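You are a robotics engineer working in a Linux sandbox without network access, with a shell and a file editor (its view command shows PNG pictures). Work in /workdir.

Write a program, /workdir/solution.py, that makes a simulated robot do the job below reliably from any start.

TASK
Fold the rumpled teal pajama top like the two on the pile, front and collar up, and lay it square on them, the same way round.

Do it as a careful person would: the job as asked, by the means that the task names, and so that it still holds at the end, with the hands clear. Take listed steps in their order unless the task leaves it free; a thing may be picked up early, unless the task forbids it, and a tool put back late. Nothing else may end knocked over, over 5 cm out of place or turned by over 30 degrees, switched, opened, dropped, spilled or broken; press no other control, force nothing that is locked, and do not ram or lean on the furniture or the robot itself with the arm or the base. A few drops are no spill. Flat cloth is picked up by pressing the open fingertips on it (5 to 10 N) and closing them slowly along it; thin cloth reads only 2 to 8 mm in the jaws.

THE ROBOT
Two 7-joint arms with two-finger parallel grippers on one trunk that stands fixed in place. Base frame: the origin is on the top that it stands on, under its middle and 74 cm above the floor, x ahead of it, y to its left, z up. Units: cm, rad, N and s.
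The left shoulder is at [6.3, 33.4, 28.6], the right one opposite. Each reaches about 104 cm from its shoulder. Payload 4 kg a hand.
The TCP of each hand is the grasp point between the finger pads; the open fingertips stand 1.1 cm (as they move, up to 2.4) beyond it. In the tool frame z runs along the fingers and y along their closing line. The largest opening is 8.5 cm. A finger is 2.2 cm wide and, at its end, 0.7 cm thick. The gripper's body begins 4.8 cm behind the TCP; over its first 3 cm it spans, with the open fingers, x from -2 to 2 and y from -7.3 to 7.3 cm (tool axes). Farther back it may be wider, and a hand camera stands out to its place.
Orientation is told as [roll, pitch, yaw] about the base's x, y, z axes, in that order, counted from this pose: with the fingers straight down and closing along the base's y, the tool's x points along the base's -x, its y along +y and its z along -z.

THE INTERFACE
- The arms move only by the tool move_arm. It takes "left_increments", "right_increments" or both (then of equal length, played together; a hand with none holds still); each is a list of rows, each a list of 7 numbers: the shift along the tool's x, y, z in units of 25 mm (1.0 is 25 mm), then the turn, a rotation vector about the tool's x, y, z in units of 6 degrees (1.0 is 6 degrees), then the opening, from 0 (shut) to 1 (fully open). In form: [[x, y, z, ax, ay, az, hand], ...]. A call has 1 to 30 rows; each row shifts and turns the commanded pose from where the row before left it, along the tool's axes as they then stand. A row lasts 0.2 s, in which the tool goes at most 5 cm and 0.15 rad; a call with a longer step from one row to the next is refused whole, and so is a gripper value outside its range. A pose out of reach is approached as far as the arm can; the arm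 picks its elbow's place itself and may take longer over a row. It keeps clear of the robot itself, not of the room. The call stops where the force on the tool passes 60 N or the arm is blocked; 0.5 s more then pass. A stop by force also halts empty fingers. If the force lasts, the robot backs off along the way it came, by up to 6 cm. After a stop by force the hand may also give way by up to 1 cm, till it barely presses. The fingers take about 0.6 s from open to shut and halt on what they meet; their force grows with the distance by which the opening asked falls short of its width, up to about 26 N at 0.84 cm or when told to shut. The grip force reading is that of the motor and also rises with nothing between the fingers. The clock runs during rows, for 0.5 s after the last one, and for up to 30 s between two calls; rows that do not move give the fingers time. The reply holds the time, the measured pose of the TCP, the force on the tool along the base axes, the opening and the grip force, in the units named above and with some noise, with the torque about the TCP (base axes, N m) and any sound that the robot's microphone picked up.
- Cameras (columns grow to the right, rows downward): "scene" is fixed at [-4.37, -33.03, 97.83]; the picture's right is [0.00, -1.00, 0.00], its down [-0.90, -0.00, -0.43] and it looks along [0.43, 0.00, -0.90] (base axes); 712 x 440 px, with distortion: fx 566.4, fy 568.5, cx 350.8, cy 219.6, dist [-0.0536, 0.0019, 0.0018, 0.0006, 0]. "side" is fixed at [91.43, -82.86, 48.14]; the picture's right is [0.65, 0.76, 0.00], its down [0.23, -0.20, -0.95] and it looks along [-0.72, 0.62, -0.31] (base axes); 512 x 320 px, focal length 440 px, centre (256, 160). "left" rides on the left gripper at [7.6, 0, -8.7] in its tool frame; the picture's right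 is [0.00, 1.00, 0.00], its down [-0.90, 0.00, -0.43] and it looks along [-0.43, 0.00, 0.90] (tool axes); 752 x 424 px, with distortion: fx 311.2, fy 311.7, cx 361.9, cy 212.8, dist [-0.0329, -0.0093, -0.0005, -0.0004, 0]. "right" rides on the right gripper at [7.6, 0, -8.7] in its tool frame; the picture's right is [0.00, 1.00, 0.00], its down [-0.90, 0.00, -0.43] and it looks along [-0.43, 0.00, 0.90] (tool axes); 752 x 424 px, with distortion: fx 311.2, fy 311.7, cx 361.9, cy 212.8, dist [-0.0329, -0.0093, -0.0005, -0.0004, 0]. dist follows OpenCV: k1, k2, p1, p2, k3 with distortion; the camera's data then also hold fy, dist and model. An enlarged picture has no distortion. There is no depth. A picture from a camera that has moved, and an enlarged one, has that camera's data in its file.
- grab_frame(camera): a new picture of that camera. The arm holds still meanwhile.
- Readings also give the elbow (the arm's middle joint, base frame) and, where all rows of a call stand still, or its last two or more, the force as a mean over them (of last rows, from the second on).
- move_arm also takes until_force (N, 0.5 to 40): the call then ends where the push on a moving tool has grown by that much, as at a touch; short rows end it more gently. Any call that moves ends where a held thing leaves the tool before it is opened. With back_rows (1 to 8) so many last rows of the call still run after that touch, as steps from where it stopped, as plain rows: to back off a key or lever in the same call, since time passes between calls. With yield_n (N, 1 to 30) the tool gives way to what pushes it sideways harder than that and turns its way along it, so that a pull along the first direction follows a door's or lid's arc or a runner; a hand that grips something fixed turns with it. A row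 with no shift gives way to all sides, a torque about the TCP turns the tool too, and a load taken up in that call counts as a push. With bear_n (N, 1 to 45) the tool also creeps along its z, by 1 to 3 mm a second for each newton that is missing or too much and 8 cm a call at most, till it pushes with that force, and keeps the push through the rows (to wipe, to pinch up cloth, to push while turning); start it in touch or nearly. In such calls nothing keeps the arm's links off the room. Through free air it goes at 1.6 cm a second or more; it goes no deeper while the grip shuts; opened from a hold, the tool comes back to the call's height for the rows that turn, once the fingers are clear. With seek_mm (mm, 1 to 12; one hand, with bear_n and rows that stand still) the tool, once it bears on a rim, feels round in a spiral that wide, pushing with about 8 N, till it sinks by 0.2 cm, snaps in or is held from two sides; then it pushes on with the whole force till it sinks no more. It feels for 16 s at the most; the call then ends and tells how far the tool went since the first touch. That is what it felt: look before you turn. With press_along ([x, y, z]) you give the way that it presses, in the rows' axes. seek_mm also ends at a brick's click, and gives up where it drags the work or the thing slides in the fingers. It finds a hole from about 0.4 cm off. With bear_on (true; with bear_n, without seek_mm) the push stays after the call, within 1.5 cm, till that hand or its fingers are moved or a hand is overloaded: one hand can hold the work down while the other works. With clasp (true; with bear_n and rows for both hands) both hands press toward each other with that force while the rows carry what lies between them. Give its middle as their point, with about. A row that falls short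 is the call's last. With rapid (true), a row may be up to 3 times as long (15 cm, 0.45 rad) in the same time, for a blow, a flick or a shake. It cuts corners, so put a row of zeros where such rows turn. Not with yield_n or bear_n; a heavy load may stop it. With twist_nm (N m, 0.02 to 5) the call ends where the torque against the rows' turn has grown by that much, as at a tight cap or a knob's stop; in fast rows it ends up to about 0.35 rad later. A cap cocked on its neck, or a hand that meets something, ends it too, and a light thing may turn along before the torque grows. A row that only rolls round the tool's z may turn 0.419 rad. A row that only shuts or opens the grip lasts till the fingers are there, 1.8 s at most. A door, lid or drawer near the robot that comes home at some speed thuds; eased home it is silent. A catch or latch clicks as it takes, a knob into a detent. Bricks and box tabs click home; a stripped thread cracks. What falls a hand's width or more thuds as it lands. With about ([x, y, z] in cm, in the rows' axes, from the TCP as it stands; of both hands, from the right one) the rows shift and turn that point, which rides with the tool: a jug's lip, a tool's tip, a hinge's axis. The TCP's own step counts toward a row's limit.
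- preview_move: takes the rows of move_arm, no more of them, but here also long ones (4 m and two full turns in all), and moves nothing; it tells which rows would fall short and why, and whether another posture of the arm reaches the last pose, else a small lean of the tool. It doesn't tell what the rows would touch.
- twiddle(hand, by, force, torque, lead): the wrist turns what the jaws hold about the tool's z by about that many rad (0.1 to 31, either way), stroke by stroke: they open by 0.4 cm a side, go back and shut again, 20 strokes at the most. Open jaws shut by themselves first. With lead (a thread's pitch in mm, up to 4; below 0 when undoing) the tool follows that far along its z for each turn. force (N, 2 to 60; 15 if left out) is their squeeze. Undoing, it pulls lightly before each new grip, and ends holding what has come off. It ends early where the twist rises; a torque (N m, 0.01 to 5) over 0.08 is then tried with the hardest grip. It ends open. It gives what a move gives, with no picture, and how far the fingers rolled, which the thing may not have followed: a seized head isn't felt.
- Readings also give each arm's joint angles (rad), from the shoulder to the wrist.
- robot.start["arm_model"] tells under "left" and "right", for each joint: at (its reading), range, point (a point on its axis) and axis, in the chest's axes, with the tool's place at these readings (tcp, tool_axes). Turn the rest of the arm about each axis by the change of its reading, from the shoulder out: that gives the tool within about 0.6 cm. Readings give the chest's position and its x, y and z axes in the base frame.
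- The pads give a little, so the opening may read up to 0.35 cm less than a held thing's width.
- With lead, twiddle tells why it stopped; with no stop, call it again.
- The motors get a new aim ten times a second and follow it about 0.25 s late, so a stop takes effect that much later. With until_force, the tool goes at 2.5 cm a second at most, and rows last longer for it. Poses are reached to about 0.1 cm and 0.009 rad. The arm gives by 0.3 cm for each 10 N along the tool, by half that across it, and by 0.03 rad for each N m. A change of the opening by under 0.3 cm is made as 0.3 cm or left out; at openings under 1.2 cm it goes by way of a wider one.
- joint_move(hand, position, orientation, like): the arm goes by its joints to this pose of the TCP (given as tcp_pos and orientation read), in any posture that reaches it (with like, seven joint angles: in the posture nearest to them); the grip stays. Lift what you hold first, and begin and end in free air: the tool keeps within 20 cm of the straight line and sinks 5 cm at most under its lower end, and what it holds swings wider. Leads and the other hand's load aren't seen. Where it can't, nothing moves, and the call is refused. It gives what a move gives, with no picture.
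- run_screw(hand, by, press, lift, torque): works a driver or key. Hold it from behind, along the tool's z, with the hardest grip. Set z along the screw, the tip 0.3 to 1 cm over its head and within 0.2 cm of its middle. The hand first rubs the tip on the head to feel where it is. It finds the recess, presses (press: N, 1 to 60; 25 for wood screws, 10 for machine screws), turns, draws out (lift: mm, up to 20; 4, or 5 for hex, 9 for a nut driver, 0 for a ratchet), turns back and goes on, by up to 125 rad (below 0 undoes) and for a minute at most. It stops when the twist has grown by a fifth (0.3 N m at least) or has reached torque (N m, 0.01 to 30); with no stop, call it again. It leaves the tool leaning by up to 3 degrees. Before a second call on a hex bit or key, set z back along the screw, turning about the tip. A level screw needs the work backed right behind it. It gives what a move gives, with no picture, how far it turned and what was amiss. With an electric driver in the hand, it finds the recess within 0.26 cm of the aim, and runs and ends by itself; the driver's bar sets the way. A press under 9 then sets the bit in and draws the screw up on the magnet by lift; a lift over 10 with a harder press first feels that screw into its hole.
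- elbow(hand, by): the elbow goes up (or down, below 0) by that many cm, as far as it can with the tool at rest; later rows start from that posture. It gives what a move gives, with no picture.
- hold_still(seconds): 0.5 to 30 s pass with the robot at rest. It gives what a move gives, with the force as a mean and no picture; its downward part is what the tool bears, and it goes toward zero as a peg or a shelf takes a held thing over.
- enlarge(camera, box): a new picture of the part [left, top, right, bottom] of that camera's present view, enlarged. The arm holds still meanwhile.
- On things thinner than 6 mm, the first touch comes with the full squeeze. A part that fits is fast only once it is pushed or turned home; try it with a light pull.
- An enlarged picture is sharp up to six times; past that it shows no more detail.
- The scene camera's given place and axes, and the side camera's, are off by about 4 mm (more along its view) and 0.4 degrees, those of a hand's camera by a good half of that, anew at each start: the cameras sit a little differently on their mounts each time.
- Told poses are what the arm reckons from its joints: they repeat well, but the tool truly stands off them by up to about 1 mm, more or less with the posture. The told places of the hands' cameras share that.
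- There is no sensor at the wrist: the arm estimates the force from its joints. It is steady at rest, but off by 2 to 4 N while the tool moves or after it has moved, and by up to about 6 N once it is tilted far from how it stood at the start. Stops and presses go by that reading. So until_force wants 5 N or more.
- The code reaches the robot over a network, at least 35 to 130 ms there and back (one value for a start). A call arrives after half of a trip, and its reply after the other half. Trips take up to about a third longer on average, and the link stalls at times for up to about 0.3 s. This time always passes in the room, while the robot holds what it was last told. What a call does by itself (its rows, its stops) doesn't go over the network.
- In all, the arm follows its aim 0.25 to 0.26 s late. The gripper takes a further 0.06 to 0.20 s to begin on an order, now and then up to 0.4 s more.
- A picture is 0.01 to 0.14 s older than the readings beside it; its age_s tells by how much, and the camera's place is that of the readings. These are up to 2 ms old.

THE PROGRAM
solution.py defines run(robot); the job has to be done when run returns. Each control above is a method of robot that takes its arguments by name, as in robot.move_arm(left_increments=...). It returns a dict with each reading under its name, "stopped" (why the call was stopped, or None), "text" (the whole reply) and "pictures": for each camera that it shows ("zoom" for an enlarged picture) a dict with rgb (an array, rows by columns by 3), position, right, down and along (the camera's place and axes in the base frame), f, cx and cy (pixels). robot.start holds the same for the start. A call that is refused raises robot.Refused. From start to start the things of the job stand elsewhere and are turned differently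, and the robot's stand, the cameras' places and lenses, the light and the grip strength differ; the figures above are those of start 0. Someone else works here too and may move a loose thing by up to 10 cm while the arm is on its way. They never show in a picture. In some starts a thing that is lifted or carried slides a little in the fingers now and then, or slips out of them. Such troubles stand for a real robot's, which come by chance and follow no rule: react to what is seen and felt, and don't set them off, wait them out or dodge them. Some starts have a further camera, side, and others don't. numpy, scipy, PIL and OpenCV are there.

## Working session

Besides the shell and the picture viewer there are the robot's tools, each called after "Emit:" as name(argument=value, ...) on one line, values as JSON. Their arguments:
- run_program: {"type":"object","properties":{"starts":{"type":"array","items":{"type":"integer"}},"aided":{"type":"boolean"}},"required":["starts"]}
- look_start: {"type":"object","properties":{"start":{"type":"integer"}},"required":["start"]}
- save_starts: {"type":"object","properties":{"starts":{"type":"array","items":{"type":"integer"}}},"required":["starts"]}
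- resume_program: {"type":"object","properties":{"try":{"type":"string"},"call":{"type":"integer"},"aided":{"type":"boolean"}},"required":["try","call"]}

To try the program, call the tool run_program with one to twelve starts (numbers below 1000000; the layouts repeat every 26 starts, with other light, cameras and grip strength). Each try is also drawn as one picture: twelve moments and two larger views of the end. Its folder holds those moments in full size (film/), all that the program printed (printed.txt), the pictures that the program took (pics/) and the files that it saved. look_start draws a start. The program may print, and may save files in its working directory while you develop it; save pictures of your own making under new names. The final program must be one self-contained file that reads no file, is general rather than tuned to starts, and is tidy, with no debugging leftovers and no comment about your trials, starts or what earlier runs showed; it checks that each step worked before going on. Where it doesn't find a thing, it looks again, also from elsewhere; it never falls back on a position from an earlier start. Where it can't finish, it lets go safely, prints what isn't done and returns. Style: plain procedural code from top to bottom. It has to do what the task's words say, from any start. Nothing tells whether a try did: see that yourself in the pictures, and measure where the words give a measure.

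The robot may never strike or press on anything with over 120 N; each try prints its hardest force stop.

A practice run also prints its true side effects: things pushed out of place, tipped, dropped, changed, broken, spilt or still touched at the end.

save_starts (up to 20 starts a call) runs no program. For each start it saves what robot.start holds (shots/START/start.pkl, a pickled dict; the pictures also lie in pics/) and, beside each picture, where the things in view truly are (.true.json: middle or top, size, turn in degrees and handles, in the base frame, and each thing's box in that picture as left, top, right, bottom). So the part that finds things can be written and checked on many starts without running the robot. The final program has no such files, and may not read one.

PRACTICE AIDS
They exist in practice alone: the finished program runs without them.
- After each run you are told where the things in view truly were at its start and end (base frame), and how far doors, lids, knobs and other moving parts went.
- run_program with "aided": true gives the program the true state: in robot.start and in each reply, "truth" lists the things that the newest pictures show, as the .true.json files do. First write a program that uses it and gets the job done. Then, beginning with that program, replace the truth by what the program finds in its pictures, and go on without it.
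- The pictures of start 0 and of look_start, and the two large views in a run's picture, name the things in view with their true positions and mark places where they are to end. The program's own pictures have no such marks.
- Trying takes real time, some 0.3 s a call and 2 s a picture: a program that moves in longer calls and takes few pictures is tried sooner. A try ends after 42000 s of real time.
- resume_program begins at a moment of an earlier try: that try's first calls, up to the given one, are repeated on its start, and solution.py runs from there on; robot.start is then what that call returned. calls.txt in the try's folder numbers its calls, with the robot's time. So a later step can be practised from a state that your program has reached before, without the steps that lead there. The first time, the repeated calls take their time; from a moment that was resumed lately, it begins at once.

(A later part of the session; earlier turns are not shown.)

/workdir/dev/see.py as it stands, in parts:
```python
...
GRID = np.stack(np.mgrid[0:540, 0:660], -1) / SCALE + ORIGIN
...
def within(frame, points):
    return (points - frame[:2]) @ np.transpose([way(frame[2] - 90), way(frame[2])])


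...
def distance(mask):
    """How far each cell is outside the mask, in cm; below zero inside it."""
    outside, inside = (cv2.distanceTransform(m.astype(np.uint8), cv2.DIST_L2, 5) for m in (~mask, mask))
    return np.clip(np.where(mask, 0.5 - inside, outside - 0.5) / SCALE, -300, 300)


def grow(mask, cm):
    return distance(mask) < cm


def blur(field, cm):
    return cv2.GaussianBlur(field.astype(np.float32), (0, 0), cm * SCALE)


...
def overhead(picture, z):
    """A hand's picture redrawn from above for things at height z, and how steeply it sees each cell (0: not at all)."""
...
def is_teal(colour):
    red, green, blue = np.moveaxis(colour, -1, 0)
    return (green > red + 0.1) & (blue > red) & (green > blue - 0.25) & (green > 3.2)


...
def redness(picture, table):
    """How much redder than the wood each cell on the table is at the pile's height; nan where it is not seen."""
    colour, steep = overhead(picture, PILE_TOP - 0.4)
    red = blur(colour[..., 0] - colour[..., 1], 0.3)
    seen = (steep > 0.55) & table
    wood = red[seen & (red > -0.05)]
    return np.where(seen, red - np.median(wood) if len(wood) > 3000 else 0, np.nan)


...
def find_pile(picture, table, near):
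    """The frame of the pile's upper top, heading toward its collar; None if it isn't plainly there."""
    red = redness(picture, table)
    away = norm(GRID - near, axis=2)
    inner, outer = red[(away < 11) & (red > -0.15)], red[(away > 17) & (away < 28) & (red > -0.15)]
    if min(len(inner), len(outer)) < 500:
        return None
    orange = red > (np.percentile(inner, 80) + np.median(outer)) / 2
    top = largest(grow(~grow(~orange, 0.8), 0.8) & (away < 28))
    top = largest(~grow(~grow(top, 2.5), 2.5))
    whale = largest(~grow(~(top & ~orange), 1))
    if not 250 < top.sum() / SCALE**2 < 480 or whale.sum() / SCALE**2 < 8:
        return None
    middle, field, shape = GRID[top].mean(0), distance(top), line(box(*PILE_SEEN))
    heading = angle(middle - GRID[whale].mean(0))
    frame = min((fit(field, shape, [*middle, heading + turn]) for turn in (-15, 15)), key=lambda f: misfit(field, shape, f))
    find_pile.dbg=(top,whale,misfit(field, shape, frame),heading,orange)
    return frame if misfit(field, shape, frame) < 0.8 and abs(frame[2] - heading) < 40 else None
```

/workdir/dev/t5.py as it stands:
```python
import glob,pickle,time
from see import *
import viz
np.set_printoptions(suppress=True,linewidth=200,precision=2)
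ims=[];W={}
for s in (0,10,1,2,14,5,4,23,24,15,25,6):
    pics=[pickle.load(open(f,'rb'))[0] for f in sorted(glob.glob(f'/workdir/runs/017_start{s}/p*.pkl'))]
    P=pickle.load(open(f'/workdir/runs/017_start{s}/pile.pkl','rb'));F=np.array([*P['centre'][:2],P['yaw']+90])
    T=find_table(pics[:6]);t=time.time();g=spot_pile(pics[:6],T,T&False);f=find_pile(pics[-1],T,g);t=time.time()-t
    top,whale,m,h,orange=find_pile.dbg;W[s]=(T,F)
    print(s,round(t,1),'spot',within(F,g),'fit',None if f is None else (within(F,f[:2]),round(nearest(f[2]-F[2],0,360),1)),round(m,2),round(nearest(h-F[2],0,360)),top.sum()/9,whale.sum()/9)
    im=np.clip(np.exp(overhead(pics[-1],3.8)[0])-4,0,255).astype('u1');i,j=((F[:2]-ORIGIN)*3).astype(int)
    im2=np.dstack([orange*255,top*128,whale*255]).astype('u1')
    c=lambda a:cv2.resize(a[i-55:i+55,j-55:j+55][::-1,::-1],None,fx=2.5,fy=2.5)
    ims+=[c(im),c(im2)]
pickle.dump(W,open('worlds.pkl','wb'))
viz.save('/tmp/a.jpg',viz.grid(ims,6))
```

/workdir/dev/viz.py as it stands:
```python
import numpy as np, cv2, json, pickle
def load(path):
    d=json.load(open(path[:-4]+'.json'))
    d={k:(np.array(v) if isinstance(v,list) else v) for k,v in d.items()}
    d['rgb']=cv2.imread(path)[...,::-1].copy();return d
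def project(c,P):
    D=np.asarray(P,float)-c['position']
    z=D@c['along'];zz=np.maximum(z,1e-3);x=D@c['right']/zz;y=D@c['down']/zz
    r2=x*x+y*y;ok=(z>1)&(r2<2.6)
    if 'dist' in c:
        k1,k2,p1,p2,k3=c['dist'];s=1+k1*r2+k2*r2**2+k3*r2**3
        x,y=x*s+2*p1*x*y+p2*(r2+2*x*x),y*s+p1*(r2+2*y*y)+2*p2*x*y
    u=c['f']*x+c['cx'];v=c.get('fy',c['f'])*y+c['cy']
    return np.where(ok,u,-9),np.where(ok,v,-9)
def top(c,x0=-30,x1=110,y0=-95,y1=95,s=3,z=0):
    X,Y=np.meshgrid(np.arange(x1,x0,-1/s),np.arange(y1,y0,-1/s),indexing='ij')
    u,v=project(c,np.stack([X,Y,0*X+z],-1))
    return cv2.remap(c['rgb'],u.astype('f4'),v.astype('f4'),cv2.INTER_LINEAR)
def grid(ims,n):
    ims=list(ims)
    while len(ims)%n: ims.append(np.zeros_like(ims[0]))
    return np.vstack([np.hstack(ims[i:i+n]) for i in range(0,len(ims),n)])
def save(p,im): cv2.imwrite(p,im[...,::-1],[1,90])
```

View /tmp/a.jpg

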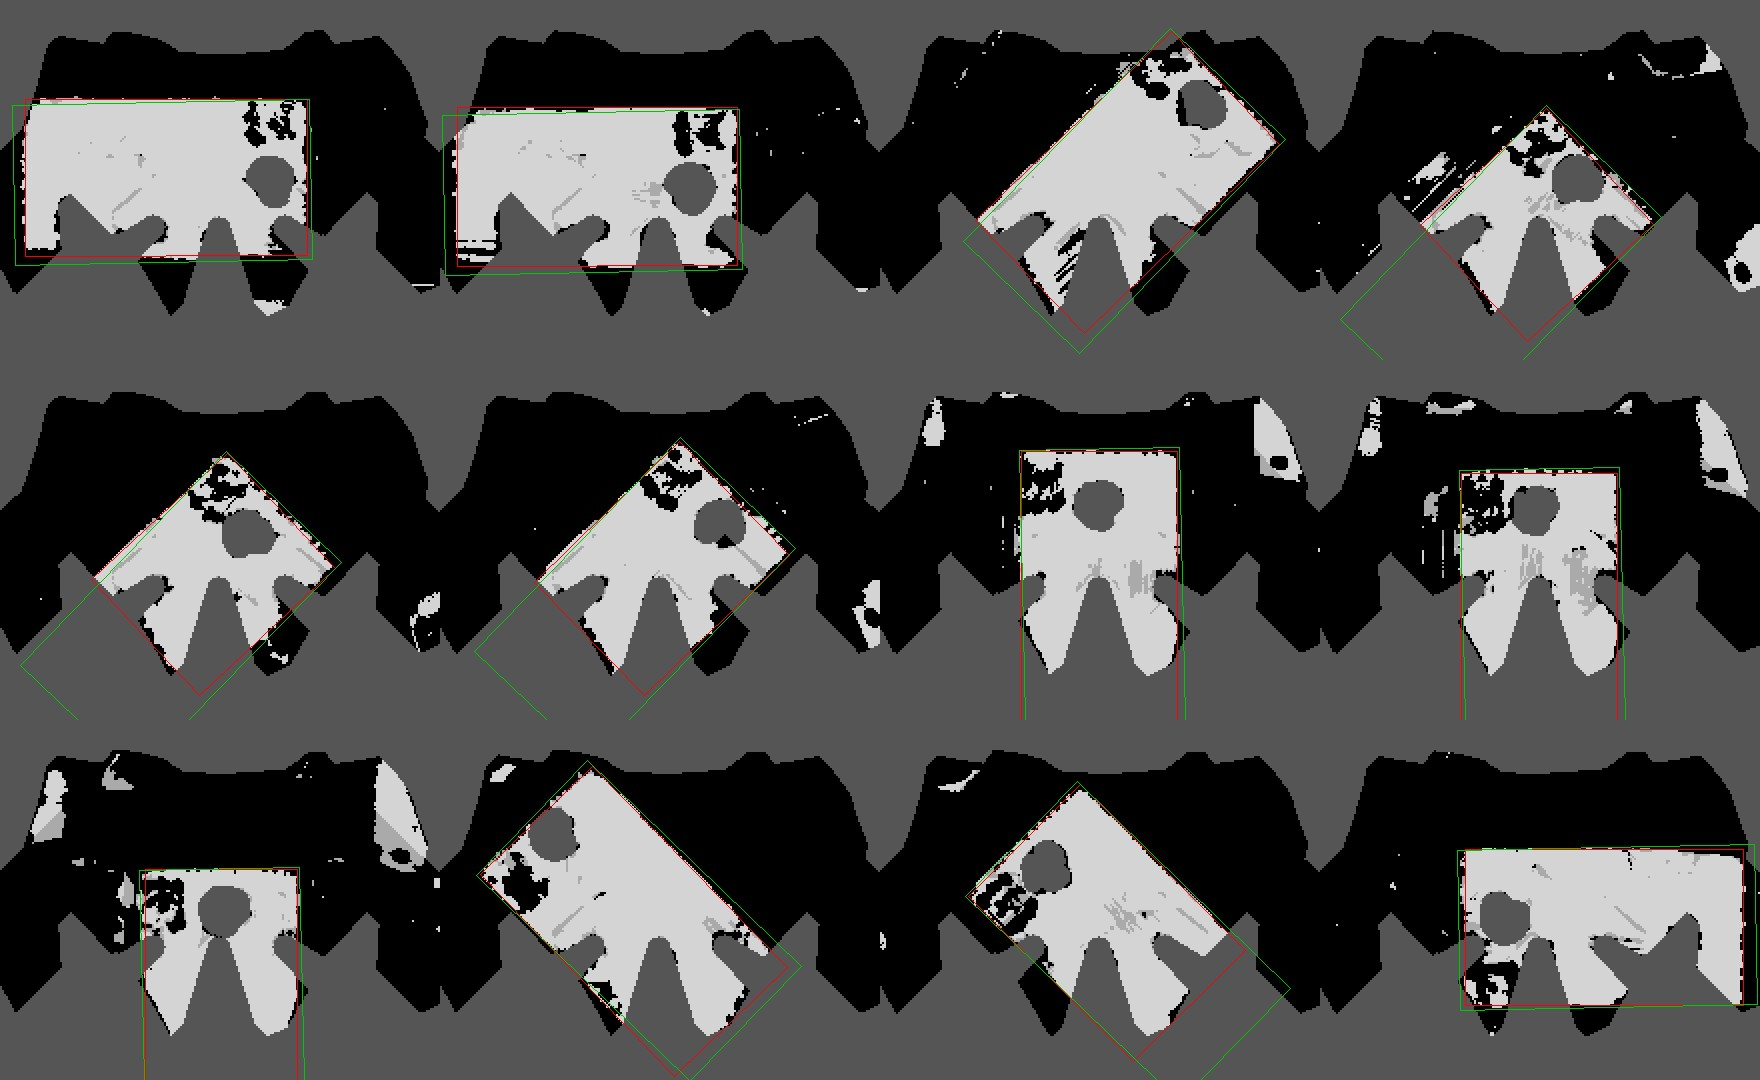

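```bash
cd /workdir/dev; sed -i "s#/p\*.pkl#/p[01]*.pkl#" t5.py; python t5.py
```

```text
0 0.5 spot [-0.61  5.08] fit (array([-0.4 ,  0.04]), np.float64(1.9)) 0.45 4 351.8888888888889 42.111111111111114
10 0.5 spot [0.05 4.73] fit None 0.45 4 351.8888888888889 42.111111111111114
1 0.6 spot [0.35 5.25] fit (array([ 0.05, -0.19]), np.float64(0.4)) 0.51 7 451.77777777777777 36.888888888888886
2 0.6 spot [-0.61  3.99] fit (array([-0.13, -0.49]), np.float64(0.3)) 0.37 -4 361.1111111111111 35.77777777777778
14 0.6 spot [0.5  4.28] fit (array([ 0.25, -0.67]), np.float64(1.0)) 0.32 -5 367.3333333333333 35.333333333333336
5 0.6 spot [-0.67  4.68] fit None 0.32 -5 367.3333333333333 35.333333333333336
4 0.6 spot [1.03 3.72] fit (array([ 0.4 , -0.73]), np.float64(0.5)) 0.31 -6 364.22222222222223 35.22222222222222
23 0.6 spot [1.02 3.05] fit (array([ 0.33, -1.01]), np.float64(0.4)) 0.25 -6 367.6666666666667 35.888888888888886
24 0.6 spot [-0.96  4.42] fit None 0.25 -6 367.6666666666667 35.888888888888886
15 0.6 spot [-1.02  3.79] fit (array([-0.69, -0.28]), np.float64(0.2)) 0.4 -4 358.3333333333333 39.77777777777778
25 0.6 spot [2.21 4.86] fit (array([ 0.1 , -0.51]), np.float64(-0.5)) 0.7 -13 457.1111111111111 40.44444444444444
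6 0.6 spot [-1.3   3.76] fit None 0.7 -58 457.1111111111111 40.44444444444444
```

View /tmp/a.jpg

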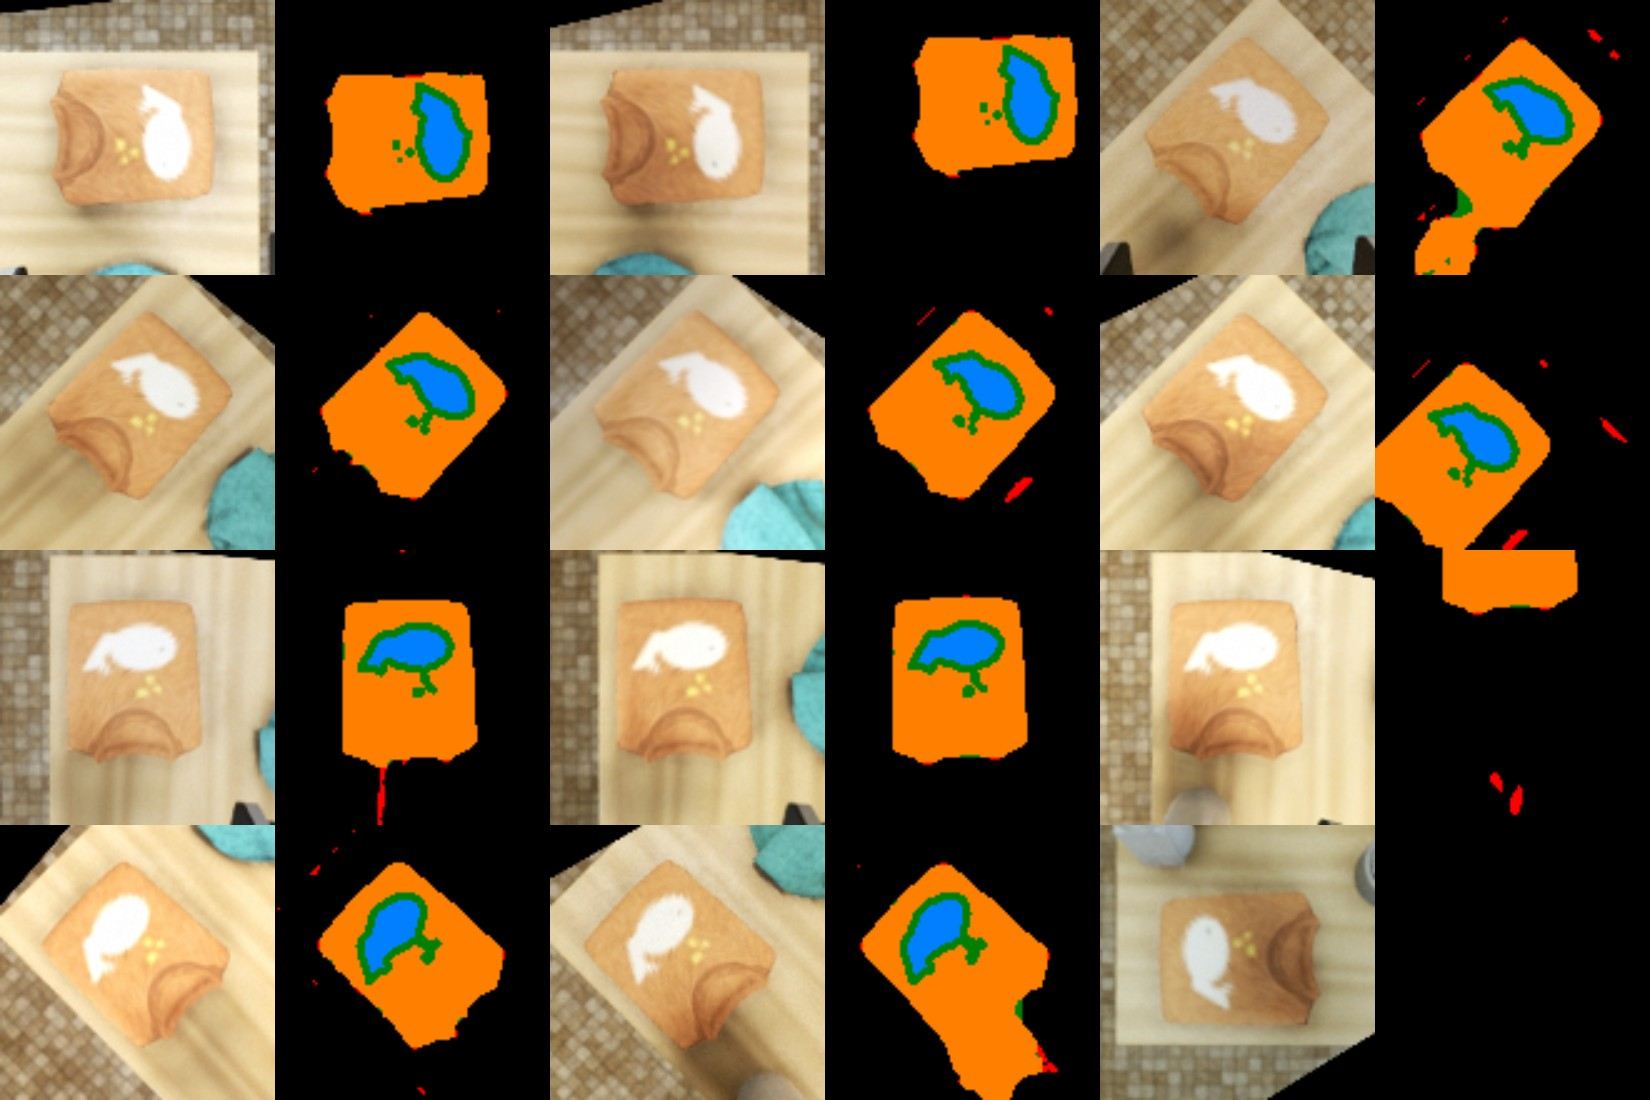

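```bash
cd /workdir/dev; python - <<'E'
s=open('see.py').read()
s=s.replace("    red = blur(colour[..., 0] - colour[..., 1], 0.3)\n    seen = (steep > 0.55) & table\n    wood = red[seen & (red > -0.05)]","    red = blur(colour @ [1, -1.3, 0.3], 0.3)\n    seen = (steep > 0.55) & table\n    wood = red[seen & (red > -0.15)]")
s=s.replace("orange = red > (np.percentile(inner, 80) + np.median(outer)) / 2","orange = red > 0.45 * np.percentile(inner, 60) + 0.55 * np.median(outer)")
s=s.replace("    if not 250 <","    find_pile.dbg=(top,whale,0,0,orange);print(np.percentile(inner,(30,60,80)),np.percentile(outer,(50,95,99)))\n    if not 250 <")
open('see.py','w').write(s)
E
python t5.py
```

```text
[0.01 0.1  0.14] [0.   0.02 0.03]
0 0.6 spot [-0.27  5.41] fit (array([-0.13, -0.04]), np.float64(1.0)) 0.36 -7 382.3333333333333 27.444444444444443
[0.01 0.13 0.22] [0.   0.03 0.05]
10 0.6 spot [0.39 5.06] fit (array([-0.09, -0.05]), np.float64(0.1)) 0.4 -2 380.1111111111111 27.333333333333332
[0.02 0.06 0.09] [-0.    0.04  0.06]
1 0.6 spot [0.59 5.48] fit (array([ 0.09, -0.35]), np.float64(-0.8)) 0.43 2 477.1111111111111 24.444444444444443
[0.02 0.09 0.12] [-0.    0.02  0.04]
2 0.6 spot [-1.08  4.47] fit (array([-0.08, -0.55]), np.float64(0.1)) 0.35 -12 381.6666666666667 24.11111111111111
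[0.01 0.07 0.09] [0.   0.02 0.05]
14 0.6 spot [0.75 4.98] fit (array([ 0.31, -0.77]), np.float64(0.6)) 0.31 -12 381.22222222222223 25.11111111111111
[0.02 0.1  0.18] [-0.    0.01  0.03]
5 0.6 spot [-0.42  5.38] fit (array([-0.06, -0.2 ]), np.float64(0.8)) 0.34 -9 373.6666666666667 26.88888888888889
[0.02 0.08 0.1 ] [0.   0.02 0.03]
4 0.6 spot [2.03 3.7 ] fit (array([ 0.38, -0.8 ]), np.float64(-0.4)) 0.29 -13 377.3333333333333 25.22222222222222
[0.03 0.1  0.13] [-0.    0.01  0.02]
23 0.6 spot [1.69 3.04] fit (array([ 0.31, -1.05]), np.float64(0.1)) 0.3 -14 385.3333333333333 24.11111111111111
[0.01 0.08 0.15] [-0.    0.01  0.04]
24 0.7 spot [-1.3   4.09] fit (array([ 0.32, -0.84]), np.float64(-1.1)) 0.57 -15 424.8888888888889 26.666666666666668
[0.02 0.08 0.11] [0.   0.03 0.05]
15 0.6 spot [-0.55  3.78] fit (array([-0.61, -0.33]), np.float64(0.4)) 0.36 -8 380.1111111111111 31.88888888888889
[0.06 0.09 0.14] [0.   0.02 0.07]
25 0.6 spot [1.27 5.35] fit None 0 134 484.44444444444446 27.555555555555557
[0.02 0.17 0.23] [-0.    0.01  0.03]
6 0.6 spot [-2.3   3.77] fit (array([0.01, 0.66]), np.float64(-0.6)) 0.55 -6 342.55555555555554 31.0
```

View /tmp/a.jpg

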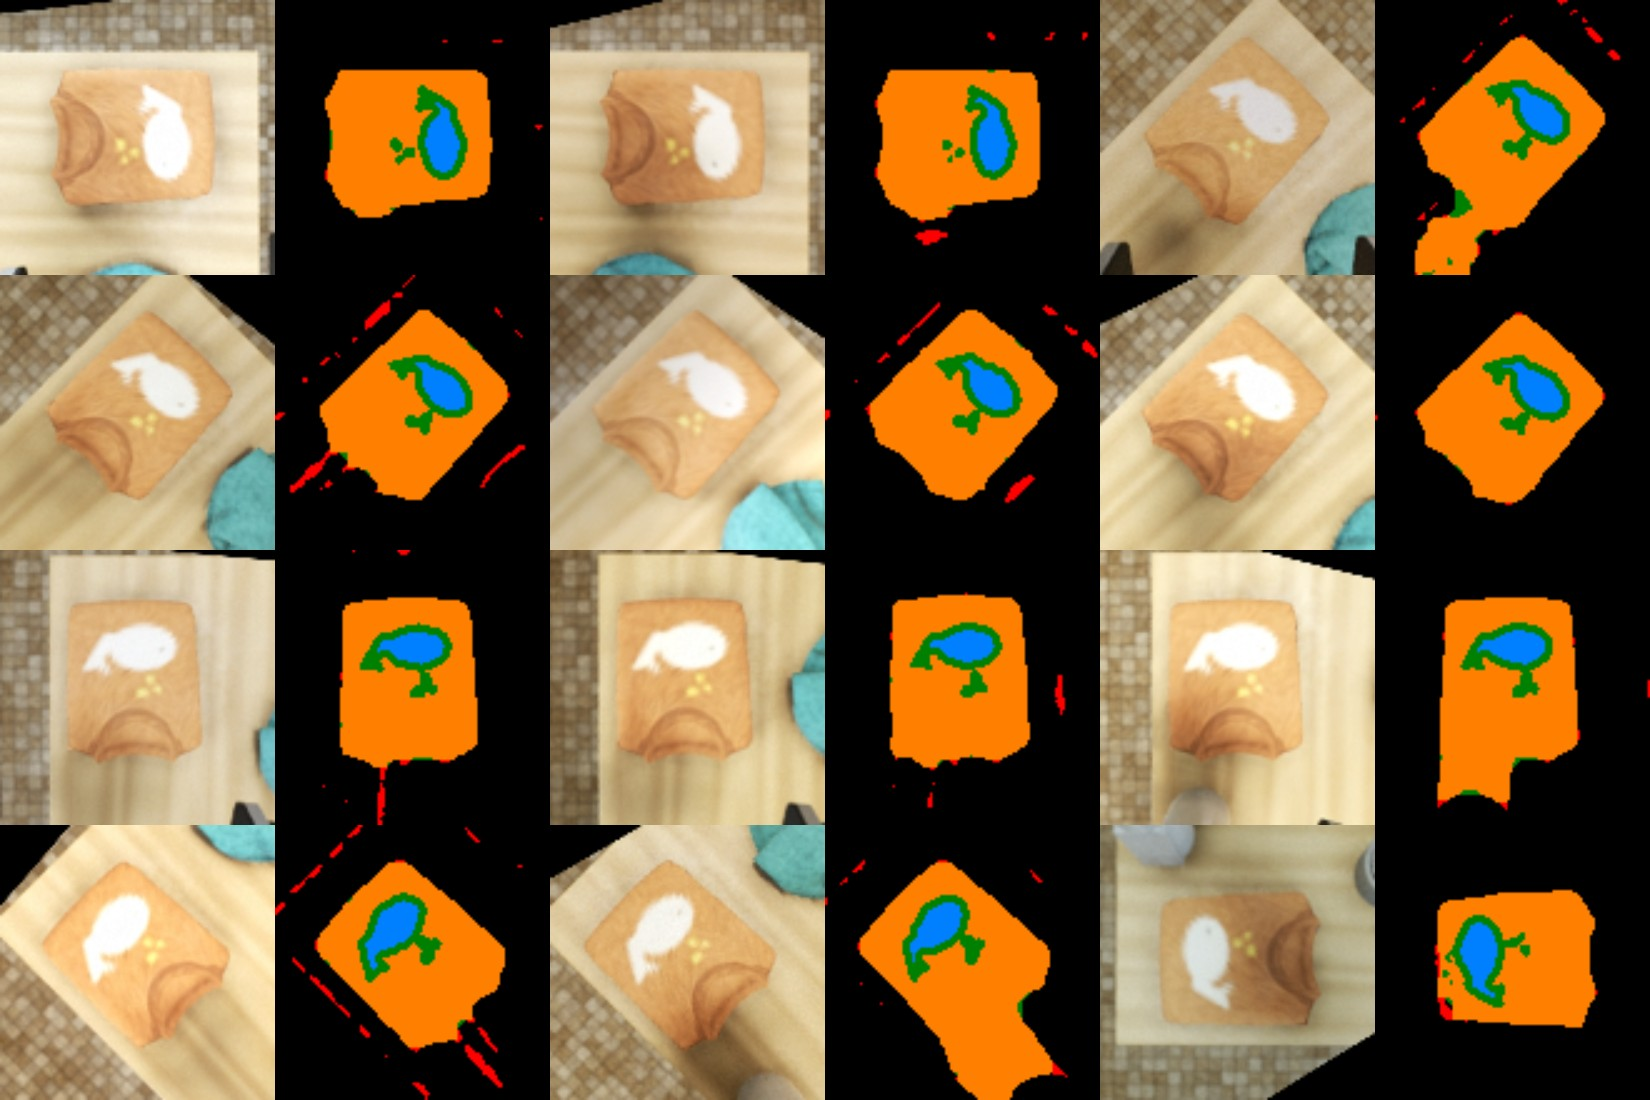

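```bash
cd /workdir/dev; cat > t6.py <<'E'
import glob,pickle,time
from see import *
np.set_printoptions(suppress=True,linewidth=200,precision=2)
W=pickle.load(open('worlds.pkl','rb'));X=[];Y=[];Z=[]
for s,(T,F) in W.items():
    c=[pickle.load(open(f,'rb'))[0] for f in sorted(glob.glob(f'/workdir/runs/017_start{s}/p[01]*.pkl'))][-1]
    col,st=overhead(c,3.8);col=blur(col,.3);q=within(F,GRID)
    inner=(abs(q[...,0])<7.5)&(abs(q[...,1])<9.3);wh=(abs(q[...,0])<7.5)&(q[...,1]<2.5)&(q[...,1]>-8)
    wood=(distance(T)<-4)&(st>.55)&(distance(inner)>5)&(distance(inner)<20)&~grow(is_teal(col),2)
    m=np.median(col[wood],0);X.append(col[inner&~wh]-m);Y.append(col[wood]-m);Z.append(col[(abs(q[...,0]+1)<3)&(abs(q[...,1]+4)<1.5)]-m)
    print(s,m,np.median(X[-1],0),np.median(Z[-1],0))
best=[]
for g in np.arange(0,.6,.05):
  for b in np.arange(-.3,.5,.05):
    w=np.array([1,-1+g-b,b]);r=[(np.percentile(x@w,10)-np.percentile(y@w,99))/np.median(x@w) for x,y in zip(X,Y)];best.append((np.mean(r),np.min(r),w))
for b in sorted(best,key=lambda b:-b[0])[:6]: print(b)
E
python t6.py
```

```text
0 [5.5  5.44 5.3 ] [-0.09 -0.3  -0.54] [0.05 0.11 0.26]
10 [5.4  5.3  5.07] [-0.16 -0.45 -0.69] [0.12 0.19 0.39]
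1 [5.31 5.2  4.91] [-0.01 -0.16 -0.35] [0.09 0.19 0.47]
2 [5.36 5.25 4.93] [-0.   -0.19 -0.34] [0.14 0.25 0.55]
14 [5.44 5.34 5.12] [-0.04 -0.18 -0.33] [0.08 0.17 0.38]
5 [5.45 5.36 5.09] [-0.1  -0.35 -0.55] [0.1  0.19 0.46]
4 [5.41 5.33 5.13] [-0.02 -0.19 -0.39] [0.11 0.2  0.39]
23 [5.41 5.31 4.99] [-0.   -0.19 -0.34] [0.14 0.25 0.53]
24 [5.5  5.43 5.22] [-0.12 -0.35 -0.62] [0.05 0.12 0.34]
15 [5.52 5.41 5.11] [-0.   -0.16 -0.33] [0.03 0.14 0.44]
25 [5.42 5.32 5.04] [-0.05 -0.26 -0.48] [0.1  0.19 0.44]
6 [5.23 5.18 4.93] [-0.2  -0.5  -0.73] [0.17 0.25 0.48]
(np.float64(64.8444847909514), np.float64(-16.744708859651624), array([ 1.  , -0.85,  0.3 ]))
(np.float64(15.438491696198968), np.float64(-9.473976913400906), array([ 1.  , -0.9 ,  0.45]))
(np.float64(7.250567211397324), np.float64(-2.253628086334708), array([ 1.  , -0.8 ,  0.35]))
(np.float64(6.921826625842752), np.float64(-1.903793060409378), array([ 1. , -0.9,  0.4]))
(np.float64(6.883998369850573), np.float64(-11.598208356412522), array([ 1.  , -0.75,  0.3 ]))
(np.float64(3.287952873732827), np.float64(-9.502947669088694), array([ 1.  , -1.1 ,  0.45]))
```

```bash
cd /workdir/dev; sed -i 's#/np.median(x@w) for#/abs(np.median(x@w)) for#; s#    print(s,m,.*##' t6.py; python t6.py
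```

```text
(np.float64(0.6780926740533593), np.float64(0.30677937549067713), array([ 1.  , -0.6 , -0.05]))
(np.float64(0.6744964060632307), np.float64(0.24730420814454088), array([ 1.  , -0.65, -0.  ]))
(np.float64(0.6738649529787692), np.float64(0.3487462479440782), array([ 1.  , -0.55, -0.1 ]))
(np.float64(0.6696836617608614), np.float64(0.3897063817552389), array([ 1. , -0.7, -0. ]))
(np.float64(0.6687084005691623), np.float64(0.33938798971957534), array([ 1.  , -0.75,  0.05]))
(np.float64(0.6667600182009975), np.float64(0.38489869171786933), array([ 1.  , -0.5 , -0.15]))
```

```bash
cd /workdir/dev; python - <<'E'
s=open('see.py').read()
s=s.replace("    red = blur(colour @ [1, -1.3, 0.3], 0.3)\n    seen = (steep > 0.55) & table\n    wood = red[seen & (red > -0.15)]","    red = blur(colour @ [1, -0.7, 0], 0.3)\n    seen = (steep > 0.55) & table\n    wood = red[seen & (colour[..., 0] > colour[..., 2])]")
open('see.py','w').write(s)
E
python t5.py
```

```text
[-0.01  0.1   0.12] [-0.    0.01  0.01]
0 0.6 spot [-0.28  4.74] fit (array([ 0.04, -0.04]), np.float64(0.6)) 0.3 -7 362.44444444444446 29.333333333333332
[-0.    0.12  0.15] [0.   0.01 0.01]
10 0.6 spot [0.38 4.39] fit (array([ 0.06, -0.11]), np.float64(0.3)) 0.31 -8 360.77777777777777 28.555555555555557
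[-0.01  0.09  0.1 ] [-0.    0.01  0.01]
1 0.7 spot [0.1  4.55] fit (array([ 0.12, -0.47]), np.float64(0.7)) 0.39 -7 354.77777777777777 28.0
[-0.    0.11  0.13] [-0.    0.01  0.01]
2 0.6 spot [-0.38  3.75] fit (array([-0.08, -0.62]), np.float64(0.8)) 0.36 -10 359.0 26.555555555555557
[0.02 0.1  0.12] [0.02 0.06 0.07]
14 0.6 spot [0.02 3.82] fit (array([ 0.18, -0.68]), np.float64(0.8)) 0.31 -1 361.77777777777777 28.22222222222222
[-0.01  0.11  0.14] [0.   0.01 0.01]
5 0.6 spot [-0.44  4.44] fit (array([ 0.05, -0.3 ]), np.float64(0.8)) 0.37 -7 356.55555555555554 29.333333333333332
[-0.    0.1   0.11] [0.   0.01 0.01]
4 0.6 spot [1.36 3.38] fit (array([ 0.37, -0.83]), np.float64(0.7)) 0.32 -12 359.55555555555554 26.22222222222222
[0.   0.11 0.13] [-0.    0.01  0.01]
23 0.6 spot [1.01 2.72] fit (array([ 0.35, -1.09]), np.float64(0.5)) 0.29 -12 364.77777777777777 26.555555555555557
[-0.    0.09  0.13] [-0.    0.01  0.01]
24 0.6 spot [0.03 3.73] fit (array([ 0.22, -0.93]), np.float64(-0.2)) 0.37 -11 356.1111111111111 27.333333333333332
[-0.01  0.09  0.11] [-0.01  0.    0.01]
15 0.6 spot [-0.32  3.54] fit (array([-0.6 , -0.43]), np.float64(0.5)) 0.33 -6 362.55555555555554 33.333333333333336
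[-0.01  0.1   0.12] [-0.01  0.01  0.01]
25 0.7 spot [0.78 3.95] fit (array([-0.05, -0.76]), np.float64(-0.0)) 0.3 -10 369.3333333333333 29.22222222222222
[0.01 0.12 0.14] [-0.01  0.01  0.01]
6 0.7 spot [-0.65  3.08] fit (array([0.03, 0.31]), np.float64(-0.3)) 0.41 -9 349.8888888888889 26.0
```

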